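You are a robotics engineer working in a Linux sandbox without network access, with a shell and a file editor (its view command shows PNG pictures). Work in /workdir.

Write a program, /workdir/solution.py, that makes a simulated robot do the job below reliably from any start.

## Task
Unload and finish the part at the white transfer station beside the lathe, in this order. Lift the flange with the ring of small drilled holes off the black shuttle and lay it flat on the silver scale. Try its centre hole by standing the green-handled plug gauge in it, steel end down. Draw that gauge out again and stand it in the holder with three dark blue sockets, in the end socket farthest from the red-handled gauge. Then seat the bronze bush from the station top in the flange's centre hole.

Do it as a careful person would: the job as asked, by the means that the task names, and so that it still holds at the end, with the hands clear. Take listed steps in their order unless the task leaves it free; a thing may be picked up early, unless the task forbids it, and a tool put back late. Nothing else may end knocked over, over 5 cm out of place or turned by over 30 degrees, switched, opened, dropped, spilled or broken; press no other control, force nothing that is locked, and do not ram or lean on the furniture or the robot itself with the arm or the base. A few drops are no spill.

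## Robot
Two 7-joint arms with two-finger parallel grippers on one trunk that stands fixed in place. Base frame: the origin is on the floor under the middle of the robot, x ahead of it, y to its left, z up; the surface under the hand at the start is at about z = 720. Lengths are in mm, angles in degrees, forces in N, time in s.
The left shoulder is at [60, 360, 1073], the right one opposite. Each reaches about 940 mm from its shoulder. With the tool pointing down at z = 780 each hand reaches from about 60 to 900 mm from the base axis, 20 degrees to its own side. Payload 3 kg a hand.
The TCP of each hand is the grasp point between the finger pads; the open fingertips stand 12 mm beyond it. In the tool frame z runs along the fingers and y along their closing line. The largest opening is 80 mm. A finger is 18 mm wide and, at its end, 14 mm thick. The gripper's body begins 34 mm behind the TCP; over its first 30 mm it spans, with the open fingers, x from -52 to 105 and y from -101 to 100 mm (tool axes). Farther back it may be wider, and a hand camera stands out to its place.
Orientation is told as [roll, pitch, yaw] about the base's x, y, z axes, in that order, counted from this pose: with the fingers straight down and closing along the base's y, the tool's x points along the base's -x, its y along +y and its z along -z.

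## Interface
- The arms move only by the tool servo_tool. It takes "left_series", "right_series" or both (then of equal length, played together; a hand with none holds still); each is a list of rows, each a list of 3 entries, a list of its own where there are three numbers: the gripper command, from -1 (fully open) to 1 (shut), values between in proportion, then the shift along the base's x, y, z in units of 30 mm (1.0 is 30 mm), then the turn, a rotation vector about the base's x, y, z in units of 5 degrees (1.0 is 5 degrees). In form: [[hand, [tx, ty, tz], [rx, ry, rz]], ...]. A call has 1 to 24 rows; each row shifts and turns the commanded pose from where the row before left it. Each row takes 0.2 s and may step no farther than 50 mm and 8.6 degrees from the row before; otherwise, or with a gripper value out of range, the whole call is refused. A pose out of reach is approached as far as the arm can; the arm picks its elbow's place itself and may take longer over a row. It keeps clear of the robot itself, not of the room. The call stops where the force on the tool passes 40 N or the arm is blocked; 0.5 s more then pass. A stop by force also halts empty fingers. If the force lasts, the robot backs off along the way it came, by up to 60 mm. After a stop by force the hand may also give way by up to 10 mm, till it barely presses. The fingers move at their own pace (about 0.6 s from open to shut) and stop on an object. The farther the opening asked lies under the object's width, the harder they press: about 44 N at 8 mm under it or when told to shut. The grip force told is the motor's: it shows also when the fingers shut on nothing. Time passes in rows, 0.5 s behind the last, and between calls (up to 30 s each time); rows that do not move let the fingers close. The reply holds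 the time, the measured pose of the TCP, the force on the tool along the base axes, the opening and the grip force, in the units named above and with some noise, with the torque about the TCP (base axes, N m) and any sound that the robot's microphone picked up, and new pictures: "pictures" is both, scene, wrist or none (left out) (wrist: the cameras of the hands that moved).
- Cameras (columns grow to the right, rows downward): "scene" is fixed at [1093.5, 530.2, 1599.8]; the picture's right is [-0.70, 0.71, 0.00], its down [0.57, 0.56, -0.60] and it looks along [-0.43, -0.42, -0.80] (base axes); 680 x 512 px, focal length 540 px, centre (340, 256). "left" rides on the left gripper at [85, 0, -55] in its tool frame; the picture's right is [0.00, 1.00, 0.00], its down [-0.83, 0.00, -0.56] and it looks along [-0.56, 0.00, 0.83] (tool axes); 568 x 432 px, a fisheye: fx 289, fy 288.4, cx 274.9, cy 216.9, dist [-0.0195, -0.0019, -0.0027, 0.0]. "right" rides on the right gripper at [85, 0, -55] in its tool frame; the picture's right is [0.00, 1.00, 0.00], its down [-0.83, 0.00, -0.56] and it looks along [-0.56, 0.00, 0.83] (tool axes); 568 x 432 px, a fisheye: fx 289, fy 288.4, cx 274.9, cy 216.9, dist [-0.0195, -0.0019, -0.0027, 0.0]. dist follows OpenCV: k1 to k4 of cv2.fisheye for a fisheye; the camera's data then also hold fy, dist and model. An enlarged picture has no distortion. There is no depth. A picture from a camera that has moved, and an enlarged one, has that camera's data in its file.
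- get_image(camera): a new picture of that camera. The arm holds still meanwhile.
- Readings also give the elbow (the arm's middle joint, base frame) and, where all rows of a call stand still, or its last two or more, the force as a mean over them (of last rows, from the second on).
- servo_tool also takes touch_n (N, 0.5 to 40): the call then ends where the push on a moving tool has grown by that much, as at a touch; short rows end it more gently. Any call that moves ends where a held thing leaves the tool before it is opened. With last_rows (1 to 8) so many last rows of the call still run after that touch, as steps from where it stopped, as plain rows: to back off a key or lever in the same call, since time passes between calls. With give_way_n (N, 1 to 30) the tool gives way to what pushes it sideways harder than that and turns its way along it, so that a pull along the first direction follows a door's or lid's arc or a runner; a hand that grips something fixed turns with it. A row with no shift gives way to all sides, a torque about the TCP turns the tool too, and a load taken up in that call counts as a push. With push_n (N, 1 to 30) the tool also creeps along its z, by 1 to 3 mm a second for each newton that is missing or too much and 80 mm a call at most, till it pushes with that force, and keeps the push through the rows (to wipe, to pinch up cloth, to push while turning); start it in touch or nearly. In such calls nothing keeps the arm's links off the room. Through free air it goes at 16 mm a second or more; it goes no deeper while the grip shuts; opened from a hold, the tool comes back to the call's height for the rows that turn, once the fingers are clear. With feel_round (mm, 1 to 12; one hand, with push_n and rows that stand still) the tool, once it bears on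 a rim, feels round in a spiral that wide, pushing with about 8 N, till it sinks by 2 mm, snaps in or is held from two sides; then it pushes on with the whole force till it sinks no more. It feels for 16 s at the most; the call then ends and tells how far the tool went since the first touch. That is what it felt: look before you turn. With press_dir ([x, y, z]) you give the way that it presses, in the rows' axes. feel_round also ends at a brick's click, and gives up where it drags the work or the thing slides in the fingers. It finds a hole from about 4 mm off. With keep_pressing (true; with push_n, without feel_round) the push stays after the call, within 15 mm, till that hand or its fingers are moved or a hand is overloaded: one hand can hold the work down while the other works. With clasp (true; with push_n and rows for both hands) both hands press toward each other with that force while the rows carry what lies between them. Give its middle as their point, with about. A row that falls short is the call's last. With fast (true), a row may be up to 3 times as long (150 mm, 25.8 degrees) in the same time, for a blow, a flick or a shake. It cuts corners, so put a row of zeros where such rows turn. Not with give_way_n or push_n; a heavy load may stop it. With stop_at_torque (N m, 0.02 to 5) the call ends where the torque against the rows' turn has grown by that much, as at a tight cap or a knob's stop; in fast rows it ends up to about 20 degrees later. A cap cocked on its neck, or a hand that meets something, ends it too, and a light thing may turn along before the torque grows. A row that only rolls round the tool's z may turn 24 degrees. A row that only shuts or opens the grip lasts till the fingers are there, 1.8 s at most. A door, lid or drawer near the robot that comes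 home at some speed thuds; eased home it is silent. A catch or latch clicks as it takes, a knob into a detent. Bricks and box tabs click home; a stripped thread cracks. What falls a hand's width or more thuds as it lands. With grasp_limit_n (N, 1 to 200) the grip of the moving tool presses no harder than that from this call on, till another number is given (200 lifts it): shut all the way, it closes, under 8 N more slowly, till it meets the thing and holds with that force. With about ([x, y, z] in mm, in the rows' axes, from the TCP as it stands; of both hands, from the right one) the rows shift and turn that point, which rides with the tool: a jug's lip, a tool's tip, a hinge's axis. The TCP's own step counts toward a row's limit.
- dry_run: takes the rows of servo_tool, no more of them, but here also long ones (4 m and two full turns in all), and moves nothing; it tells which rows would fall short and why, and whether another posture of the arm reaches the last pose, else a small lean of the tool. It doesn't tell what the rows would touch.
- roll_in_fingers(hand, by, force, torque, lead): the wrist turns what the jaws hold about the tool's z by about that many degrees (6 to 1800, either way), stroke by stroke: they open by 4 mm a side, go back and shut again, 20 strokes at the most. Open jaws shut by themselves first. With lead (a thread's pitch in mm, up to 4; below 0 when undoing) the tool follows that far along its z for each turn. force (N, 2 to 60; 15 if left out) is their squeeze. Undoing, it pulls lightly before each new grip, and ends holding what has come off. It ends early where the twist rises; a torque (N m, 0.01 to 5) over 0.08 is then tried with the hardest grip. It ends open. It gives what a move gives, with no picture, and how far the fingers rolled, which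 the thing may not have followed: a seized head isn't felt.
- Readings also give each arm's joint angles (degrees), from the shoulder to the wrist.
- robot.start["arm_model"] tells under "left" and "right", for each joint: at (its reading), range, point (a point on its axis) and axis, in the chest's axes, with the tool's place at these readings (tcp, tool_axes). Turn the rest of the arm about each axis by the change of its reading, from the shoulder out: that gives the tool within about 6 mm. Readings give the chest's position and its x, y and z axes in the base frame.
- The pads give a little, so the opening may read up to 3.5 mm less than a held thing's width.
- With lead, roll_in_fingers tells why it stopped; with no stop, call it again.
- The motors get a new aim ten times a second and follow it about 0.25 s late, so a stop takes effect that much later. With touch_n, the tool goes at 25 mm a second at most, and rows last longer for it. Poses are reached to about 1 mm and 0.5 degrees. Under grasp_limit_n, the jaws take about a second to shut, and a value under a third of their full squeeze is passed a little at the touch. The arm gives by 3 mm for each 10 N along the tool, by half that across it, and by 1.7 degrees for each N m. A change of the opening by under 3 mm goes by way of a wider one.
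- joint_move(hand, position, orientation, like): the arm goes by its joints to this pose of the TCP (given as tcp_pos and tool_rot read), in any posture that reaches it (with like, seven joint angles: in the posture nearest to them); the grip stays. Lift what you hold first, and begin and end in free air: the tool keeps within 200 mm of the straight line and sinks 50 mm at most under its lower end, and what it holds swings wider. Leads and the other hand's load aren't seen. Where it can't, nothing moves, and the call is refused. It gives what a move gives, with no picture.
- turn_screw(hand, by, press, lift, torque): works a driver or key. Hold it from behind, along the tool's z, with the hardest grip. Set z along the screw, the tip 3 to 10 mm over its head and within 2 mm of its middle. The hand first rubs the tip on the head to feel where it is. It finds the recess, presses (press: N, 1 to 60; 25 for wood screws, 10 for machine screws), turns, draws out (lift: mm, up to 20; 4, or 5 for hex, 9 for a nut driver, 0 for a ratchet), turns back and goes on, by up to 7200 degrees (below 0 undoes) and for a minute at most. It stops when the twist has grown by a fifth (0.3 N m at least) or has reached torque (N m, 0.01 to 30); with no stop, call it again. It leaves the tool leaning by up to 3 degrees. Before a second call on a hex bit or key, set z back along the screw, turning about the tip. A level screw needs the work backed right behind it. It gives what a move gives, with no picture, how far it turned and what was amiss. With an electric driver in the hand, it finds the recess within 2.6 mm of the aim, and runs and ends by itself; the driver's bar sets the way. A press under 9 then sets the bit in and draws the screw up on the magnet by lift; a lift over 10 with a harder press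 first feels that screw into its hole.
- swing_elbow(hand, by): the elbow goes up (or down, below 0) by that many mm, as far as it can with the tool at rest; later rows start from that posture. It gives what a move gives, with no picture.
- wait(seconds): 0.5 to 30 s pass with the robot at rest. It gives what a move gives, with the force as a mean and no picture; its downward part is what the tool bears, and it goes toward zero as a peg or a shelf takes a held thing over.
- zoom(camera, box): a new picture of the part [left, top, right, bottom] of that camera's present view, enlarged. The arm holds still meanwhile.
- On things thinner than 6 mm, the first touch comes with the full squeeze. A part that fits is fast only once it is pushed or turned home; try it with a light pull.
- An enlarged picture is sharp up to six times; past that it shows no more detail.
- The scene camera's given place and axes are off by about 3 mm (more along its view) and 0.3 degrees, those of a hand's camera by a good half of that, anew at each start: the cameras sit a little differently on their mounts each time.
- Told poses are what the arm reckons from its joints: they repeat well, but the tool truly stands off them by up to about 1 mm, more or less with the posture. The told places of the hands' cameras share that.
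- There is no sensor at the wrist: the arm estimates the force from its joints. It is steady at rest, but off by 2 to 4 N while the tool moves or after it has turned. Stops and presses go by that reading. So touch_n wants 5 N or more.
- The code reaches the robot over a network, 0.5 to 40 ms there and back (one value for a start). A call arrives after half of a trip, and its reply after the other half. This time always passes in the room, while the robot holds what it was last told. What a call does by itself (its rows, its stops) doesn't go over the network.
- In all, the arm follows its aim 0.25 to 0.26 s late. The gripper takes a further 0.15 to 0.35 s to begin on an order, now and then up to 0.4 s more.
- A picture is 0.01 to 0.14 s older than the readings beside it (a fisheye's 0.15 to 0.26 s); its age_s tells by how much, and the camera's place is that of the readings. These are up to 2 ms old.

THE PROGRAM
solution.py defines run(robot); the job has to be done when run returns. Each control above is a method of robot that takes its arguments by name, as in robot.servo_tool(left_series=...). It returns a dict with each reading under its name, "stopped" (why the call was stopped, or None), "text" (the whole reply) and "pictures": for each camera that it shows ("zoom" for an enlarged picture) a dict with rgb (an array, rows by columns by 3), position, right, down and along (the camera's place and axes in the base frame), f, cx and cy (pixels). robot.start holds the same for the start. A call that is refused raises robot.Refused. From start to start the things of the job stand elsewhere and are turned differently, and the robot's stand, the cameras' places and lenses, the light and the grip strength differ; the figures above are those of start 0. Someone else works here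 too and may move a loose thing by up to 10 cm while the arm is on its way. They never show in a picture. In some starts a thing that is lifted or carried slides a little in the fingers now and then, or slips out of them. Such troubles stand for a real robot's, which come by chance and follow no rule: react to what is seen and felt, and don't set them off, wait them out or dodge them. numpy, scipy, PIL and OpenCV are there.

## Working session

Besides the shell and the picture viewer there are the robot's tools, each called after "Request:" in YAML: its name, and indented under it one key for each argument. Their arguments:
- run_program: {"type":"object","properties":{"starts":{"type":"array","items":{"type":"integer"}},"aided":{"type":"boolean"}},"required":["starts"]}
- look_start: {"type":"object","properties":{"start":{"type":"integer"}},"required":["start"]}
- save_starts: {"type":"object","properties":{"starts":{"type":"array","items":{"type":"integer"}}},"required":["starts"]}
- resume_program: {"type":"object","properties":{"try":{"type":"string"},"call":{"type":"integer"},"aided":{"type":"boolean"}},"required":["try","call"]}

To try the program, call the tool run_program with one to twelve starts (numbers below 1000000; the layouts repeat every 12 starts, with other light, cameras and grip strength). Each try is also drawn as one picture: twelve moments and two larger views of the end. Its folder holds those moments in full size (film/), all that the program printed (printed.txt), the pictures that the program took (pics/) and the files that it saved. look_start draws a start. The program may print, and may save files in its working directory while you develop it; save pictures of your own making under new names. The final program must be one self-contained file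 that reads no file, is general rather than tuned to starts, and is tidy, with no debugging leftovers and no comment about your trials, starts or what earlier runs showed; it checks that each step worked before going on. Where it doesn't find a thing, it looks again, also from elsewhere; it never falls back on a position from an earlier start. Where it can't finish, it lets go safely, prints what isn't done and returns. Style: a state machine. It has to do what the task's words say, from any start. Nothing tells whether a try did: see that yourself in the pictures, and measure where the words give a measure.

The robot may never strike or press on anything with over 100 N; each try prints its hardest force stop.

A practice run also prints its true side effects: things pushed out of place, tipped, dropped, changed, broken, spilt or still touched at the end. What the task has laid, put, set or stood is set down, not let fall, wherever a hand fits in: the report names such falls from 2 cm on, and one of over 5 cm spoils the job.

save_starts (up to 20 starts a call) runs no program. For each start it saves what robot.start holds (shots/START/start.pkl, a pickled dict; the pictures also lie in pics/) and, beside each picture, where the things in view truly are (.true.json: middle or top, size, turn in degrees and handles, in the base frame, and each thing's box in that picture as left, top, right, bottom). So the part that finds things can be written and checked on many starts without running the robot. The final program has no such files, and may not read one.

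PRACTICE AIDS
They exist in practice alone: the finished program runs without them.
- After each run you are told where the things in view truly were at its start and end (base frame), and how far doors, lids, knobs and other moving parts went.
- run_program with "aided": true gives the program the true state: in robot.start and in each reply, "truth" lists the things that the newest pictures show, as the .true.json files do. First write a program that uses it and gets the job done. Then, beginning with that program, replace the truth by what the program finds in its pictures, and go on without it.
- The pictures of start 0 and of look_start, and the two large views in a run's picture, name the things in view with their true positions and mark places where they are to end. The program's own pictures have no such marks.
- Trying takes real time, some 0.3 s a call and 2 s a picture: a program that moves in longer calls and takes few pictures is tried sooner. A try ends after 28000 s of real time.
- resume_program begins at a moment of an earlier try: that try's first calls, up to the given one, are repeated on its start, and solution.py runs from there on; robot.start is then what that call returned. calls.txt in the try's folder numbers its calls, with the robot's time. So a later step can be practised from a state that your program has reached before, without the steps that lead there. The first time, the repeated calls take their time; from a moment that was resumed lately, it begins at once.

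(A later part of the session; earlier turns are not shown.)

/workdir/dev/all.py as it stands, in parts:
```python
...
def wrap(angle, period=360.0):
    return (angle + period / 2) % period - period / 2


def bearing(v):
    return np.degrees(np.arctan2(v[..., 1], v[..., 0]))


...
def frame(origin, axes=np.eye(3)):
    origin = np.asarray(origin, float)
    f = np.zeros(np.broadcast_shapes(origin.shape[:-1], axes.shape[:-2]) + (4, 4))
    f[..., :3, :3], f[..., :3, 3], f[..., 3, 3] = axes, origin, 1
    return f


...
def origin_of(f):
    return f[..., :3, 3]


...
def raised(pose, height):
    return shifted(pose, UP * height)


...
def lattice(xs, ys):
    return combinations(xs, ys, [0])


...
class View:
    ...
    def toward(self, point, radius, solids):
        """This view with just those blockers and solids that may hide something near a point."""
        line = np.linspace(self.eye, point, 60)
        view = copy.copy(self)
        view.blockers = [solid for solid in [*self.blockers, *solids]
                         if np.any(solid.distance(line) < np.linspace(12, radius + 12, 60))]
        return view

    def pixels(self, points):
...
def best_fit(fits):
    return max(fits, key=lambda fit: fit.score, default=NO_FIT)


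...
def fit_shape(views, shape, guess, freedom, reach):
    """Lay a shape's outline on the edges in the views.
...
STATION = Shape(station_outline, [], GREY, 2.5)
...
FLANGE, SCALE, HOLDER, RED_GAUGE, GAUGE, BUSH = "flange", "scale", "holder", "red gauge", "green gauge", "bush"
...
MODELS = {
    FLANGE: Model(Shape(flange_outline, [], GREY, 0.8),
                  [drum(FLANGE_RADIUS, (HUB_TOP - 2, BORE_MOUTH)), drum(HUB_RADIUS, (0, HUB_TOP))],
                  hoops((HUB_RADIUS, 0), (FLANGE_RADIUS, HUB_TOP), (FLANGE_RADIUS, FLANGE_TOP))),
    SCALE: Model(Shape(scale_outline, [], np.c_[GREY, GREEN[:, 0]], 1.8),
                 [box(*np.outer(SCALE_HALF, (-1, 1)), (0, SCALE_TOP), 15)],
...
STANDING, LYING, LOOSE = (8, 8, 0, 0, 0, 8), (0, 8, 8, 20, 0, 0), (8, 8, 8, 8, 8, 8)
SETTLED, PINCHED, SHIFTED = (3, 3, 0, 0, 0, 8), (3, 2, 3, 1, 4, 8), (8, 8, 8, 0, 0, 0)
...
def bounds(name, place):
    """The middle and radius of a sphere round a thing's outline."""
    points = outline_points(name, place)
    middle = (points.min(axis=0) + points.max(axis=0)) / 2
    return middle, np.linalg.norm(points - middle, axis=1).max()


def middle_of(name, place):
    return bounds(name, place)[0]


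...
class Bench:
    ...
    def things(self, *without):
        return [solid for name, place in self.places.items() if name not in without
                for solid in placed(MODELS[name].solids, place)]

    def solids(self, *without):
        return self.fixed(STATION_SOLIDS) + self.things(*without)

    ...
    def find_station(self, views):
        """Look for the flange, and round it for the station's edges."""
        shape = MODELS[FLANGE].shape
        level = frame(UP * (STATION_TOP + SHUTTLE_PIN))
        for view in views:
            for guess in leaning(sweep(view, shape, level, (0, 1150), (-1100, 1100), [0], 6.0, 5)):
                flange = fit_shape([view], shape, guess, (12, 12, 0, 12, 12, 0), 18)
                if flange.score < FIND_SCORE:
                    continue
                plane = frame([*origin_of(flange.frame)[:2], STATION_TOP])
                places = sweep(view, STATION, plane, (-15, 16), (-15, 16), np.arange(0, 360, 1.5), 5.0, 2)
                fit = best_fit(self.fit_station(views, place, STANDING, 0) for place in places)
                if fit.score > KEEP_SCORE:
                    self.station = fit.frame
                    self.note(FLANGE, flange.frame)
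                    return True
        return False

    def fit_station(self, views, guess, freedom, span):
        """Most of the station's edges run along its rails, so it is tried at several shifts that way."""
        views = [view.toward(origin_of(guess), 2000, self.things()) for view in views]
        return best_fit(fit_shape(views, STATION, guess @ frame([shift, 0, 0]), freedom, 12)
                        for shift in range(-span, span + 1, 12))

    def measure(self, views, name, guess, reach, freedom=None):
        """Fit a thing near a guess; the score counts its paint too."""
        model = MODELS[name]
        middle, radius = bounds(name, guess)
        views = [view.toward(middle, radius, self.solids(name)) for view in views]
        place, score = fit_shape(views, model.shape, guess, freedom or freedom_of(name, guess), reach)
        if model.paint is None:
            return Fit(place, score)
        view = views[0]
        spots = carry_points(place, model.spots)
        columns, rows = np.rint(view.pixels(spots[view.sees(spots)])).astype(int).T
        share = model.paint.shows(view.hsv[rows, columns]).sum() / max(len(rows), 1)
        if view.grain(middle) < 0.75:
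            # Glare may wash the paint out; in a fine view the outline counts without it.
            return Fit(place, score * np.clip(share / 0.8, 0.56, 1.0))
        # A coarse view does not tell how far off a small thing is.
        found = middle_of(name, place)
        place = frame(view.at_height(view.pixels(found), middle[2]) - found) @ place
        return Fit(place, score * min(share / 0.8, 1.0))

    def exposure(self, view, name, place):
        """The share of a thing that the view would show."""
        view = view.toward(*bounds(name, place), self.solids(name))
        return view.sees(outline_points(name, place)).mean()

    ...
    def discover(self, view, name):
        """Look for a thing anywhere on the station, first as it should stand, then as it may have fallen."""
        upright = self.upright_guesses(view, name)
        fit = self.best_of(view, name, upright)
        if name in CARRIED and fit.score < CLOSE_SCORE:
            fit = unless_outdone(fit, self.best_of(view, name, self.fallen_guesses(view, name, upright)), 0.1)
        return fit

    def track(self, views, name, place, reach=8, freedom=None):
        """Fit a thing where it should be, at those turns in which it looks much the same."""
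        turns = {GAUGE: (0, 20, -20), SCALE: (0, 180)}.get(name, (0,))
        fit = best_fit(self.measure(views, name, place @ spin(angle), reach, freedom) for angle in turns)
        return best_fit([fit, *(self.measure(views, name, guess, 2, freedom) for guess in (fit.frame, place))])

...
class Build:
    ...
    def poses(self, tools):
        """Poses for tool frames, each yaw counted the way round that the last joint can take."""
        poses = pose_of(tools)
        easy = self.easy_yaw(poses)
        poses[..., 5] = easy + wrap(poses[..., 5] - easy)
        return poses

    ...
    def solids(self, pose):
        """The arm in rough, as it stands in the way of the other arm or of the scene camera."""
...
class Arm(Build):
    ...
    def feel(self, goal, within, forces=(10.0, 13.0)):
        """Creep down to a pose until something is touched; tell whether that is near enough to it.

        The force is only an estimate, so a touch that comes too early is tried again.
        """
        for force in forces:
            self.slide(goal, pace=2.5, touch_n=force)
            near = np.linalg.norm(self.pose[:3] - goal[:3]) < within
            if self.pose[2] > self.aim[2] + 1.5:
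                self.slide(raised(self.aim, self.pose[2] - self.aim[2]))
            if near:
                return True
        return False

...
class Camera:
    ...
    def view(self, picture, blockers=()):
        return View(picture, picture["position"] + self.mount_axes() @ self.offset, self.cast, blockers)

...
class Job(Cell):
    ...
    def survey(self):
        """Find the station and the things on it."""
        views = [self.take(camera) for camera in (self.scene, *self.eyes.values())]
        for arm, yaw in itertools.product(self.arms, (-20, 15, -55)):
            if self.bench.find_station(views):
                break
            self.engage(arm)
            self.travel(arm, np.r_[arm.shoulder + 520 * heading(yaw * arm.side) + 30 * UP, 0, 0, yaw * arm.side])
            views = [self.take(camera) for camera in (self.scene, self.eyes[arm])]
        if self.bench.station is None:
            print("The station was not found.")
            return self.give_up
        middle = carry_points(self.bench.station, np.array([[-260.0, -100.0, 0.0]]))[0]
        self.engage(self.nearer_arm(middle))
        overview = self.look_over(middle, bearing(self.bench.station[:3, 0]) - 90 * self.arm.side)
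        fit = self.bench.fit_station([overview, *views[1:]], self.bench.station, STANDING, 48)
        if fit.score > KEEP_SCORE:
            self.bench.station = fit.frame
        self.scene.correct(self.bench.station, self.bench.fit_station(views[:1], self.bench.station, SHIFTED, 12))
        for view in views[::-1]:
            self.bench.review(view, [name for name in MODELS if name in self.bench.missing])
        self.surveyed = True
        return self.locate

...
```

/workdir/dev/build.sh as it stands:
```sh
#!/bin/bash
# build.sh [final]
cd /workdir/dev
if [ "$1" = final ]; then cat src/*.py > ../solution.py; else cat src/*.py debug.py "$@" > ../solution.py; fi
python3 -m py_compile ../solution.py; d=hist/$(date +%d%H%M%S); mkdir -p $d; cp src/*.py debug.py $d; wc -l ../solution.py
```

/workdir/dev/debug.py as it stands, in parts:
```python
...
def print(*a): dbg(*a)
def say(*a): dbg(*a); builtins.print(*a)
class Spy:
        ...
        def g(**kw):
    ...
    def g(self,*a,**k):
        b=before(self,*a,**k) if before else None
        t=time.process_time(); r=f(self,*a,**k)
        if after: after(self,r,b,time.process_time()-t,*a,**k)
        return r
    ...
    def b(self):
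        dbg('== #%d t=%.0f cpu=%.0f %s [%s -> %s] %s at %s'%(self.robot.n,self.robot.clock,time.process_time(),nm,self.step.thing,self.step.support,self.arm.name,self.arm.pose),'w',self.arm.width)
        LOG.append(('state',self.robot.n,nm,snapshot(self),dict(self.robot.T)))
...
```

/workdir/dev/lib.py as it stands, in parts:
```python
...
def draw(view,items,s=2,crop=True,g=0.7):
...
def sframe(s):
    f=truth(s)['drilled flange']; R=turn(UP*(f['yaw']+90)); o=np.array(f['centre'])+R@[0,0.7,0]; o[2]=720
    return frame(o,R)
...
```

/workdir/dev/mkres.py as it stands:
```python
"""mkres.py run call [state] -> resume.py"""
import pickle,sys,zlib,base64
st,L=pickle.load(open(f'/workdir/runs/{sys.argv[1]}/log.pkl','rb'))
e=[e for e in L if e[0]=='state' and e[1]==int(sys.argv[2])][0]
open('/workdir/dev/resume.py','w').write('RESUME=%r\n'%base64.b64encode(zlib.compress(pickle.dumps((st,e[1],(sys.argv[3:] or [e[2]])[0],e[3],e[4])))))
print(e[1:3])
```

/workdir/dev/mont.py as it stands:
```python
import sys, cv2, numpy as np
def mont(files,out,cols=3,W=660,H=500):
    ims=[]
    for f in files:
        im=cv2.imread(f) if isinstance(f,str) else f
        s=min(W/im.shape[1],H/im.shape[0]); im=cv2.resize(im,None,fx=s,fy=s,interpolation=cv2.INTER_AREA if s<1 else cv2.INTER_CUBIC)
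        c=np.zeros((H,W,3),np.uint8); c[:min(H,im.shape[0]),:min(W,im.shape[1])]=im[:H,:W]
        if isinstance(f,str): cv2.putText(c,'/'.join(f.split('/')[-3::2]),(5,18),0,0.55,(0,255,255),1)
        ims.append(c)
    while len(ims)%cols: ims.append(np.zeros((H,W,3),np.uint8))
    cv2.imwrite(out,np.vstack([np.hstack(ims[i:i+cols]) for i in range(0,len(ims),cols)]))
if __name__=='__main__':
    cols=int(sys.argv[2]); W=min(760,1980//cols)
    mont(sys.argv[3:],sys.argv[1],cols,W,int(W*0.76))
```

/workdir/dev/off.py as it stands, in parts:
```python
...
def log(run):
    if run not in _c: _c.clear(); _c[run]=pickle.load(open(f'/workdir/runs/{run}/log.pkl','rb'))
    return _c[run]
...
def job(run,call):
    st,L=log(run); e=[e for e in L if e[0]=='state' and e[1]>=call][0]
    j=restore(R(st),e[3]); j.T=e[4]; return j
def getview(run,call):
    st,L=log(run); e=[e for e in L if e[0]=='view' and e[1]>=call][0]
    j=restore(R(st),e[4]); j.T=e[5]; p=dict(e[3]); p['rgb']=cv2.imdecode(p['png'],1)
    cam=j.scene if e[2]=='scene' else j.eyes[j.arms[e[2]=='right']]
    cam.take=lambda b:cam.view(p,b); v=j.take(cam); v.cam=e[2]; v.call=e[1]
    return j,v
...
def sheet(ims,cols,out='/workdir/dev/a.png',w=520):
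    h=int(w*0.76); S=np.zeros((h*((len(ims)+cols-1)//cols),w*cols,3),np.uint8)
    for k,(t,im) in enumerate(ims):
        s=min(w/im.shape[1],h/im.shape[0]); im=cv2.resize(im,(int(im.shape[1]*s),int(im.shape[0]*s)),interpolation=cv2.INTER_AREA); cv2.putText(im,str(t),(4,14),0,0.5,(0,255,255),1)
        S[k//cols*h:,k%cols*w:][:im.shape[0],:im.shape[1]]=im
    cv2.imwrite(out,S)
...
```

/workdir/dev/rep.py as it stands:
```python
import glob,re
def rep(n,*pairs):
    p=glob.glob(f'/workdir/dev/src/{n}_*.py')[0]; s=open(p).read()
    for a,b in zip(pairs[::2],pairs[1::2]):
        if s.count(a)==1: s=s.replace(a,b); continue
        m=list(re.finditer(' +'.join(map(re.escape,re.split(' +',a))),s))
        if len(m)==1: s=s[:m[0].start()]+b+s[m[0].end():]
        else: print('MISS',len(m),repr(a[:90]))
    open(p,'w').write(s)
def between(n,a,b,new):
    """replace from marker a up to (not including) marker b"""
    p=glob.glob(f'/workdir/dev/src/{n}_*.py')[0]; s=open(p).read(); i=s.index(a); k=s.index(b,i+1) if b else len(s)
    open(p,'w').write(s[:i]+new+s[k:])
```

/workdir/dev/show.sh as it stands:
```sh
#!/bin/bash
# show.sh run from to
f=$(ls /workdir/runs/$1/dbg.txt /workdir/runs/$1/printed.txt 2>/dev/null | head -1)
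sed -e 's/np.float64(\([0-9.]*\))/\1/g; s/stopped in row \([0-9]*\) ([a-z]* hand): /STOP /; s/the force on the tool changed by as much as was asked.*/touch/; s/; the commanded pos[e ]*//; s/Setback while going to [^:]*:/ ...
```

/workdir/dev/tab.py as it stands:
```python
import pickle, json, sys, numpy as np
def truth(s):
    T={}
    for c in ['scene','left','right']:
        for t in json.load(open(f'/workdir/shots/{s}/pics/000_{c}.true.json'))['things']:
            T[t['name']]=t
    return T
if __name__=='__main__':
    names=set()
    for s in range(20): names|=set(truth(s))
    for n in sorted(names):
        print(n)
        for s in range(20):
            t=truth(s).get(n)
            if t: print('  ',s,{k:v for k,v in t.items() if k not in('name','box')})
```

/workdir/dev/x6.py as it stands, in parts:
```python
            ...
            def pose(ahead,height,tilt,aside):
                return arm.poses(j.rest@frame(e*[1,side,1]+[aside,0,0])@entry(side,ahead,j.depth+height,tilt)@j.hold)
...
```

```bash
cd /workdir/dev; cat > t80.py <<'E'
from off import *
ims=[]
for c in (278,364):
    j,v=getview('051_start110',c); b=j.bench; P=b.places[GAUGE]; print(v.cam,j.scene.offset,origin_of(P),b.exposure(v,GAUGE,P))
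    f=b.track([v],GAUGE,P); g=b.discover(v,GAUGE); print(f.score,origin_of(f.frame),g.score,origin_of(g.frame), v.pixels(np.array([middle_of(GAUGE,x) for x in(P,f.frame,g.frame)])))
    vv=v.toward(*bounds(GAUGE,P),b.solids(GAUGE))
    if c==278: ims+=[(c,draw(vv,[(MODELS[GAUGE].shape,x)],8)) for x in (P,f.frame,g.frame)]
sheet(ims,3,w=400)
E
python3 t80.py; for f in ../runs/0[45]*/dbg.txt; do grep -A5 "lower \[green gauge -> flange" $f | grep touch_n | awk '{print}' | sed 's/\[/ /g; s/\]/ /g' | awk '{printf "%s:%d ", $3, $6}' | sed 's/touch_n=//g'; done; echo; cat o0.txt | grep -v "ok " | head -40
```

```text
scene [-3.8  0.2  0.7] [360.1 -24.4 728. ] 0.7596899224806202
0.0 [361.7 -31.7 728. ] 0.6800616821333739 [382.5  -0.2 753. ] [[459.3 222.1]
 [454.9 221. ]
 [468.3 223.5]]
scene [-3.8  0.2  0.7] [359.5 -24.2 728. ] 0.7596899224806202
0.0 [359.7 -25.3 728. ] 0.6810111515857178 [382.4  -0.2 753. ] [[459.6 222. ]
 [458.9 221.8]
 [468.3 223.5]]
10:829 10:838 10:829 10:830 10:830 10:830 10:829 10:829 10:829 10:829 10:829 10:805 10:847 10:829 10:829 10:829 10:829 10:829 10:830 10:829 10:829 10:829 10:829 10:829 10:844 10:830 10:829 10:830 10:829 10:846 10:830 10:842 10:829 10:830 10:829 10:844 10:829 10:829 10:828 10:836 10:830 10:839 10:829 10:740 10:829 10:837 10:829 10:853 10:830 10:829 10:830 10:829 
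14 0 bush X 1
64 3 bush X 1
68 3 bush X 3
70 3 bush X 2
82 4 bush X 1
106 5 bush X 1
156 8 bush X 4
174 9 bush X 3
176 9 bush X 2
194 10 bush X 2
208 11 bush X 7
```

View /workdir/dev/a.png

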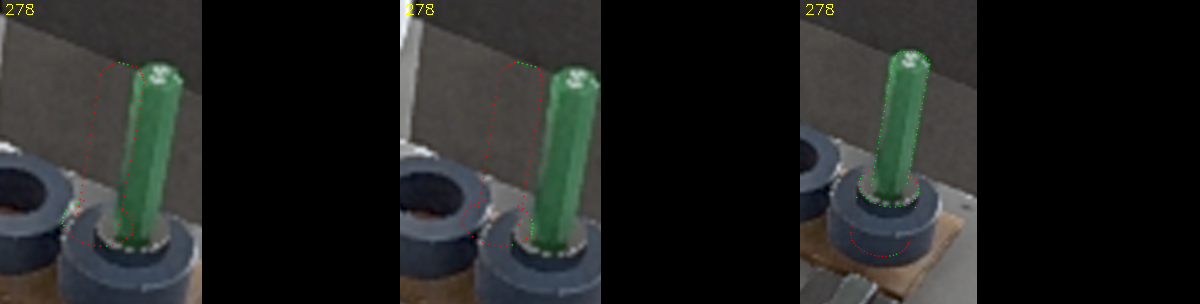

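```bash
cd /workdir/dev; grep -n "def sframe" -A6 lib.py; cat > t81.py <<'E'
from off import *
import glob
for d in sorted(glob.glob('/workdir/runs/0[45][158]*/log.pkl'))[12:]:
    run=d.split('/')[-2]; s=int(run.split('start')[1])%12
    j=job(run,1); j0,v=getview(run,1); b=j.bench; T=sframe(s)
    e=origin_of(np.linalg.inv(T)@b.station)[:2]
    f=b.fit_station([v],b.station,SHIFTED,12)
    right,down=v.axes[0],v.axes[1]
    g=best_fit(b.fit_station([v],frame(x*right+y*down)@T,SHIFTED,0) for x in (-20,-10,0,10,20) for y in (-20,-10,0,10,20))
    print(run,'station err',e,'%.1f'%wrap(bearing(b.station[:3,0])-bearing(T[:3,0])),'offset',j.scene.offset@v.axes.T,'%.2f'%f.score,'best',(origin_of(T)-origin_of(g.frame))@v.axes.T,'%.2f'%g.score)
E
python3 t81.py
```

```text
44:def sframe(s):
45-    f=truth(s)['drilled flange']; R=turn(UP*(f['yaw']+90)); o=np.array(f['centre'])+R@[0,0.7,0]; o[2]=720
46-    return frame(o,R)
47-def startviews(s,cams=('scene','left','right')):
48-    d=start(s); out=[]
49-    for h in cams:
50-        c=d['pictures'][h]
045_start84 station err [-0.8  0.9] 0.3 offset [ 2.5 -2.8  8.5] 0.94 best [ 3.3 -3.   8.7] 0.89
045_start85 station err [-0.1 -0.6] 0.0 offset [-5.7  6.7  4. ] 0.90 best [-5.   6.8  3.9] 0.90
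045_start86 station err [-0.   1.8] 0.0 offset [-5.4  1.7  6.8] 0.87 best [-6.4  2.7  5.8] 0.87
045_start87 station err [-1.5  1.1] 0.2 offset [ 2.3 -7.8  2.9] 0.90 best [ 3.  -7.   2.5] 0.91
045_start88 station err [-0.4  0.1] 0.0 offset [0.8 7.2 2.9] 0.77 best [1.7 8.2 2.5] 0.78
045_start89 station err [0.9 0.3] 0.1 offset [ 2.8 -5.8  9.2] 0.84 best [ 2.5 -6.5  9.3] 0.84
045_start90 station err [-0.9  1.1] 0.5 offset [ 5.7 -1.  10.8] 0.84 best [ 7.2 -1.1 12.4] 0.82
045_start91 station err [0.1 0.5] 0.3 offset [-3.  -4.7 -1.3] 0.87 best [-2.5 -5.2 -0.7] 0.87
045_start92 station err [ 0.4 -0.8] -0.1 offset [5.  0.2 4.2] 0.83 best [ 5.2 -0.8  8.3] 0.85
045_start93 station err [-0.1  0.8] 0.2 offset [-0.3  0.2  3.5] 0.91 best [-0.4  0.7  0.4] 0.91
045_start94 station err [ 1.3 -1.1] -0.0 offset [ 5.2 -1.8 12.3] 0.94 best [ 5.2 -3.2 13. ] 0.94
045_start95 station err [ 0.5 -0.1] 0.1 offset [-2.2 -1.9  2.8] 0.91 best [-1.8 -1.5  2.2] 0.91
048_start101 station err [-0.5  1.7] 0.2 offset [-4.7 -4.9 -2.1] 0.76 best [-5.5 -5.  -1. ] 0.77
048_start106 station err [0.5 0.5] 0.3 offset [1.8 2.8 0.1] 0.88 best [2.8 1.9 4.3] 0.92
048_start97 station err [0.9 0.1] 0.0 offset [-6.8  6.6  2.2] 0.83 best [-8.   5.  10.7] 0.84
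048_start98 station err [ 0.1 -0.4] -0.1 offset [-4.6 -2.4 -0.2] 0.88 best [-4.8 -2.4 -0.8] 0.89
051_start108 station err [-1.5 -2.8] 0.1 offset [-0.1  1.4 -5.7] 0.87 best [-1.2 -1.3 -4.3] 0.88
051_start109 station err [-0.2 -1.4] -0.0 offset [6.7 1.1 2.9] 0.86 best [7.6 1.7 2. ] 0.87
051_start110 station err [-0.5 12.8] -0.3 offset [ 2.3 -2.6  1.7] 0.80 best [-13.2  -3.6   6.1] 0.91
051_start111 station err [-0.6 -1.8] 0.1 offset [-1.9  3.8  5.7] 0.92 best [0.2 3.3 6.4] 0.91
051_start112 station err [-1.6 -1.4] -0.0 offset [2.6 4.5 2. ] 0.85 best [4.5 5.  1.6] 0.85
051_start113 station err [-0.9  1. ] 0.1 offset [7.1 2.3 2.2] 0.70 best [10.7  1.3  8.3] 0.72
051_start114 station err [ 0.1 -0.2] 0.1 offset [-1.5 -0.2  5.1] 0.92 best [-1.  -0.2  5.3] 0.92
051_start115 station err [-0.4  0.3] 0.3 offset [ 0.2 10.3 -9.3] 0.88 best [ 1.2 10.8 -9.2] 0.92
051_start116 station err [ 1.7 -0.8] -0.1 offset [ 4.4 -0.7  7.4] 0.86 best [ 5.2 -1.4  3.5] 0.86
051_start117 station err [0.1 0.5] 0.0 offset [-0.7 -5.3 11.2] 0.86 best [-1.2 -5.2 10.8] 0.87
051_start118 station err [0.  0.2] -0.2 offset [-7.6  4.9  0.7] 0.90 best [-8.6  4.4  0.7] 0.91
051_start119 station err [1.2 0.4] 0.2 offset [  2.1 -11.4   2.9] 0.88 best [  4.  -11.6   3.4] 0.89
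```

```bash
cd /workdir/dev; cat > p1.py <<'E'
from rep import *
between(40,'    def fit_station','    def measure(','''    def fit_station(self, views, guess, freedom, along=0, across=0):
        """The station has many like edges side by side, so it is tried at shifts along and across its rails."""
        views = [view.toward(origin_of(guess), 2000, self.things()) for view in views]
        shifts = lattice(range(-along, along + 1, 12), range(-across, across + 1, 12))
        return best_fit(fit_shape(views, STATION, guess @ shift, freedom, 12) for shift in frame(shifts))

''')
rep(40,'self.fit_station(views, place, STANDING, 0)','self.fit_station(views, place, STANDING)')
rep(80,'self.bench.station, STANDING, 48)','self.bench.station, STANDING, 48, 24)','self.bench.station, SHIFTED, 12))','self.bench.station, SHIFTED, 24, 24))')
E
python3 p1.py; cat > t81.py <<'E'
from off import *
import glob
for d in sorted(glob.glob('/workdir/runs/0[45][158]*/log.pkl'))[24:]:
    run=d.split('/')[-2]; s=int(run.split('start')[1])%12
    V=views(run); vs=[getview(run,c)[1] for c,_ in V[:4]]; j=getview(run,V[3][0])[0]; b=j.bench; T=sframe(s); t=time.time()
    f0=b.fit_station([vs[3],*vs[1:3]],b.station,STANDING,48,24)
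    e=origin_of(np.linalg.inv(T)@f0.frame)[:2]
    f=b.fit_station(vs[:1],f0.frame,SHIFTED,24,24)
    print(run,'first',origin_of(np.linalg.inv(T)@b.station)[:2],'station err',e,'%.2f'%f0.score,'offset',(origin_of(f0.frame)-origin_of(f.frame))@vs[0].axes.T,'%.2f %.1fs'%(f.score,time.time()-t))
E
python3 t81.py; cat o1.txt | grep -v "ok " | tr '\n' ';'; wc -l o?.txt
```

```text
048_start101 first [ 0.9 15.2] station err [-0.2  1.8] 0.68 offset [-4.8 -4.9 -2.6] 0.76 5.0s
048_start106 first [-0.7 -0.7] station err [ 0.2 -0.9] 0.73 offset [3.  1.9 4.8] 0.88 5.1s
048_start97 first [1.1 0.3] station err [0.9 0.1] 0.71 offset [-6.9  6.6  2.1] 0.82 4.9s
048_start98 first [ 0.2 -3.5] station err [ 0.1 -0.4] 0.77 offset [-4.6 -2.4 -0.2] 0.88 4.5s
051_start108 first [ 0.1 -2.3] station err [ 0.6 -3.8] 0.84 offset [ 1.2  0.1 -3.7] 0.84 3.9s
051_start109 first [ 0.2 -1.6] station err [-2.3 -1.2] 0.85 offset [7.  0.  3.1] 0.87 3.6s
051_start110 first [-0.5 12.8] station err [-0.2 -1.1] 0.75 offset [-13.5  -4.3   9.2] 0.92 4.3s
051_start111 first [-3.1  1.8] station err [ 0. -2.] 0.71 offset [-1.4  4.2  5.5] 0.88 4.2s
051_start112 first [-1.8 -1.1] station err [-1.6 -1.5] 0.78 offset [2.7 4.5 2. ] 0.83 5.9s
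051_start113 first [-7.7  0.7] station err [-0.9  1. ] 0.76 offset [7.1 2.2 2. ] 0.70 5.9s
051_start114 first [-0.4  0.6] station err [-0.2  0.1] 0.82 offset [-1.4 -1.   8.5] 0.92 5.2s
051_start115 first [-4.7 -1.3] station err [-0.4  0.3] 0.86 offset [ 0.1 10.3 -9.4] 0.86 5.4s
051_start116 first [ 4.6 -0.1] station err [ 1.7 -0.7] 0.73 offset [2.  0.3 5. ] 0.85 4.8s
051_start117 first [6.8 0.3] station err [-0.2  0.7] 0.75 offset [-1.  -5.4 12. ] 0.84 6.0s
051_start118 first [-10.5   2.2] station err [-0.   0.3] 0.84 offset [-7.6  4.9  0.8] 0.85 6.0s
051_start119 first [1.3 1.1] station err [1.2 0.4] 0.74 offset [  2.1 -11.4   2.7] 0.87 5.0s
11 0 bush X 1;13 0 bush X 1;31 1 bush X 3;35 1 bush X 4;65 3 bush X 2;69 3 bush X 1;71 3 bush X 1;157 8 bush X 2;161 8 bush X 2;177 9 bush X 2;211 11 bush X 2; 108 o0.txt
 108 o1.txt
  21 o2.txt
 237 total
```

```bash
cd /workdir/dev; W=170 bash show.sh 051_start116 96 103 | grep "=="; W=170 bash show.sh 045_start87 93 99 | grep "=="; cat > x11.py <<'E'

def EXPERIMENT(j):
    arm=j.arm; home = arm.poses(j.rest @ j.hold); h=arm.name
    goal=raised(arm.aim, home[2] - 8 - arm.aim[2])
    for f in (10,14,19,19):
        arm.feel(goal,within=0,forces=(f,)); r=j.robot.last
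        say(f,arm.pose-arm.aim,arm.pose[2]-home[2],r[h+'_contact_force'],r[h+'_moment'],arm.width)
E
python3 mkres.py 051_start116 101; bash build.sh resume.py x11.py
```

```text
== #97 t=143 cpu=25 enter [G -> flange] right at [753.4 -109.2 872. -0.2 19.7 -39.7] w 16.7
== #102 t=158 cpu=25 lower [G -> flange] right at [749.8 -112.5 860.8 -0.2 19.8 -40. ] w 15.4
== #103 t=160 cpu=25 release [G -> flange] right at [750.1 -112.4 853. 0.1 19.8 -39.9] w 15.4
== #94 t=143 cpu=26 enter [G -> flange] left at [876.1 93.3 862.4 -0.1 28.4 -190.4] w 16.6
== #98 t=157 cpu=26 lower [G -> flange] left at [877.2 97.5 851. 0.1 28. -189.7] w 15.6
== #99 t=159 cpu=26 release [G -> flange] left at [877.1 97.3 844.1 0. 28.1 -189.7] w 15.6
2240 ../solution.pyTraceback (most recent call last):
  File "/workdir/dev/mkres.py", line 4, in <module>
    e=[e for e in L if e[0]=='state' and e[1]==int(sys.argv[2])][0]
      ~~~~~~~~~~~~~~~~~~~~~~~~~~~~~~~~~~~~~~~~~~~~~~~~~~~~~~~~~~^^^
IndexError: list index out of range
```

```bash
cd /workdir/dev; python3 mkres.py 051_start116 102; bash build.sh resume.py x11.py
```

```text
(102, 'lower')
2240 ../solution.py
```

Request:
resume_program:
  try: "051_start116"
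  call: 102
  aided: true

```text
start 116: the program ran to its end; ended at 167 s after 6 calls; force stops 0; side effects: go gauge is still touched; picture: runs/052_start116/film.png
truly, at the start (base frame, mm): drilled flange middle [840.0, 149.0, 798.0], turned -90.0 degrees; parts scale middle [756.0, -110.0, 729.0], turned 156.0 degrees; green plug gauge middle [357.0, 176.0, 777.0], turned 44.0 degrees; drilled flange bore top [840.0, 145.0, 783.0], turned -34.0 degrees; left gauge socket top [360.0, 106.0, 728.0], turned -90.0 degrees; bronze bush middle [390.0, -195.0, 734.0], turned 70.0 degrees; socket middle [340.0, 329.0, 734.0], turned -90.0 degrees; parts scale tare button middle [741.0, -9.0, 739.0], slid to -0.0 (shut 0.0, open 2.0); red plug gauge middle [360.0, -12.0, 785.0], turned -90.0 degrees
truly, at the end (base frame, mm): drilled flange middle [751.0, -112.0, 754.0], turned -134.0 degrees; parts scale middle [756.0, -110.0, 729.0], turned 156.0 degrees; green plug gauge middle [751.0, -112.0, 796.0], turned 20.0 degrees; drilled flange bore top [751.0, -112.0, 738.0], turned -79.0 degrees; left gauge socket top [360.0, 106.0, 728.0], turned -90.0 degrees; bronze bush middle [390.0, -195.0, 734.0], turned 70.0 degrees; parts scale tare button middle [741.0, -9.0, 739.0], slid to -0.0 (shut 0.0, open 2.0); shuttle middle [840.0, 150.0, 757.0], slid to 0.0 (shut 0.0, open 340.0); red plug gauge middle [360.0, -12.0, 785.0], turned -90.0 degrees; gauge holder middle [360.0, 48.0, 736.0], turned -90.0 degrees
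truly, parts that move: parts scale tare button slides from 0 (shut) to 2 (open) mm: -0 at the start, -0 to -0 on the way, -0 at the end; shuttle slides from 0 (shut) to 340 (open) mm: 0 at the start, 0 to 0 on the way, 0 at the end
10 [0. 0. 0. 0. 0. 0.] 12.56497142602666 [-0.1, -0.4, -4.3] [-0.09, -0.09, 0.02] 15.4
14 [0. 0. 0. 0. 0. 0.] -0.4350285739733408 [0.7, -0.4, -3.0] [-0.02, 0.09, 0.04] 15.4
19 [ 0.9 -0.3  0.1  0.1 -0.   0.1] -0.4350285739733408 [1.9, -2.2, -0.7] [-0.01, -0.04, -0.11] 15.4
19 [ 0.6 -0.3  0.1  0.1 -0.   0.1] -0.3350285739734318 [1.1, -1.4, 0.1] [-0.08, -0.14, 0.02] 15.4
cpu 1 {} []
```

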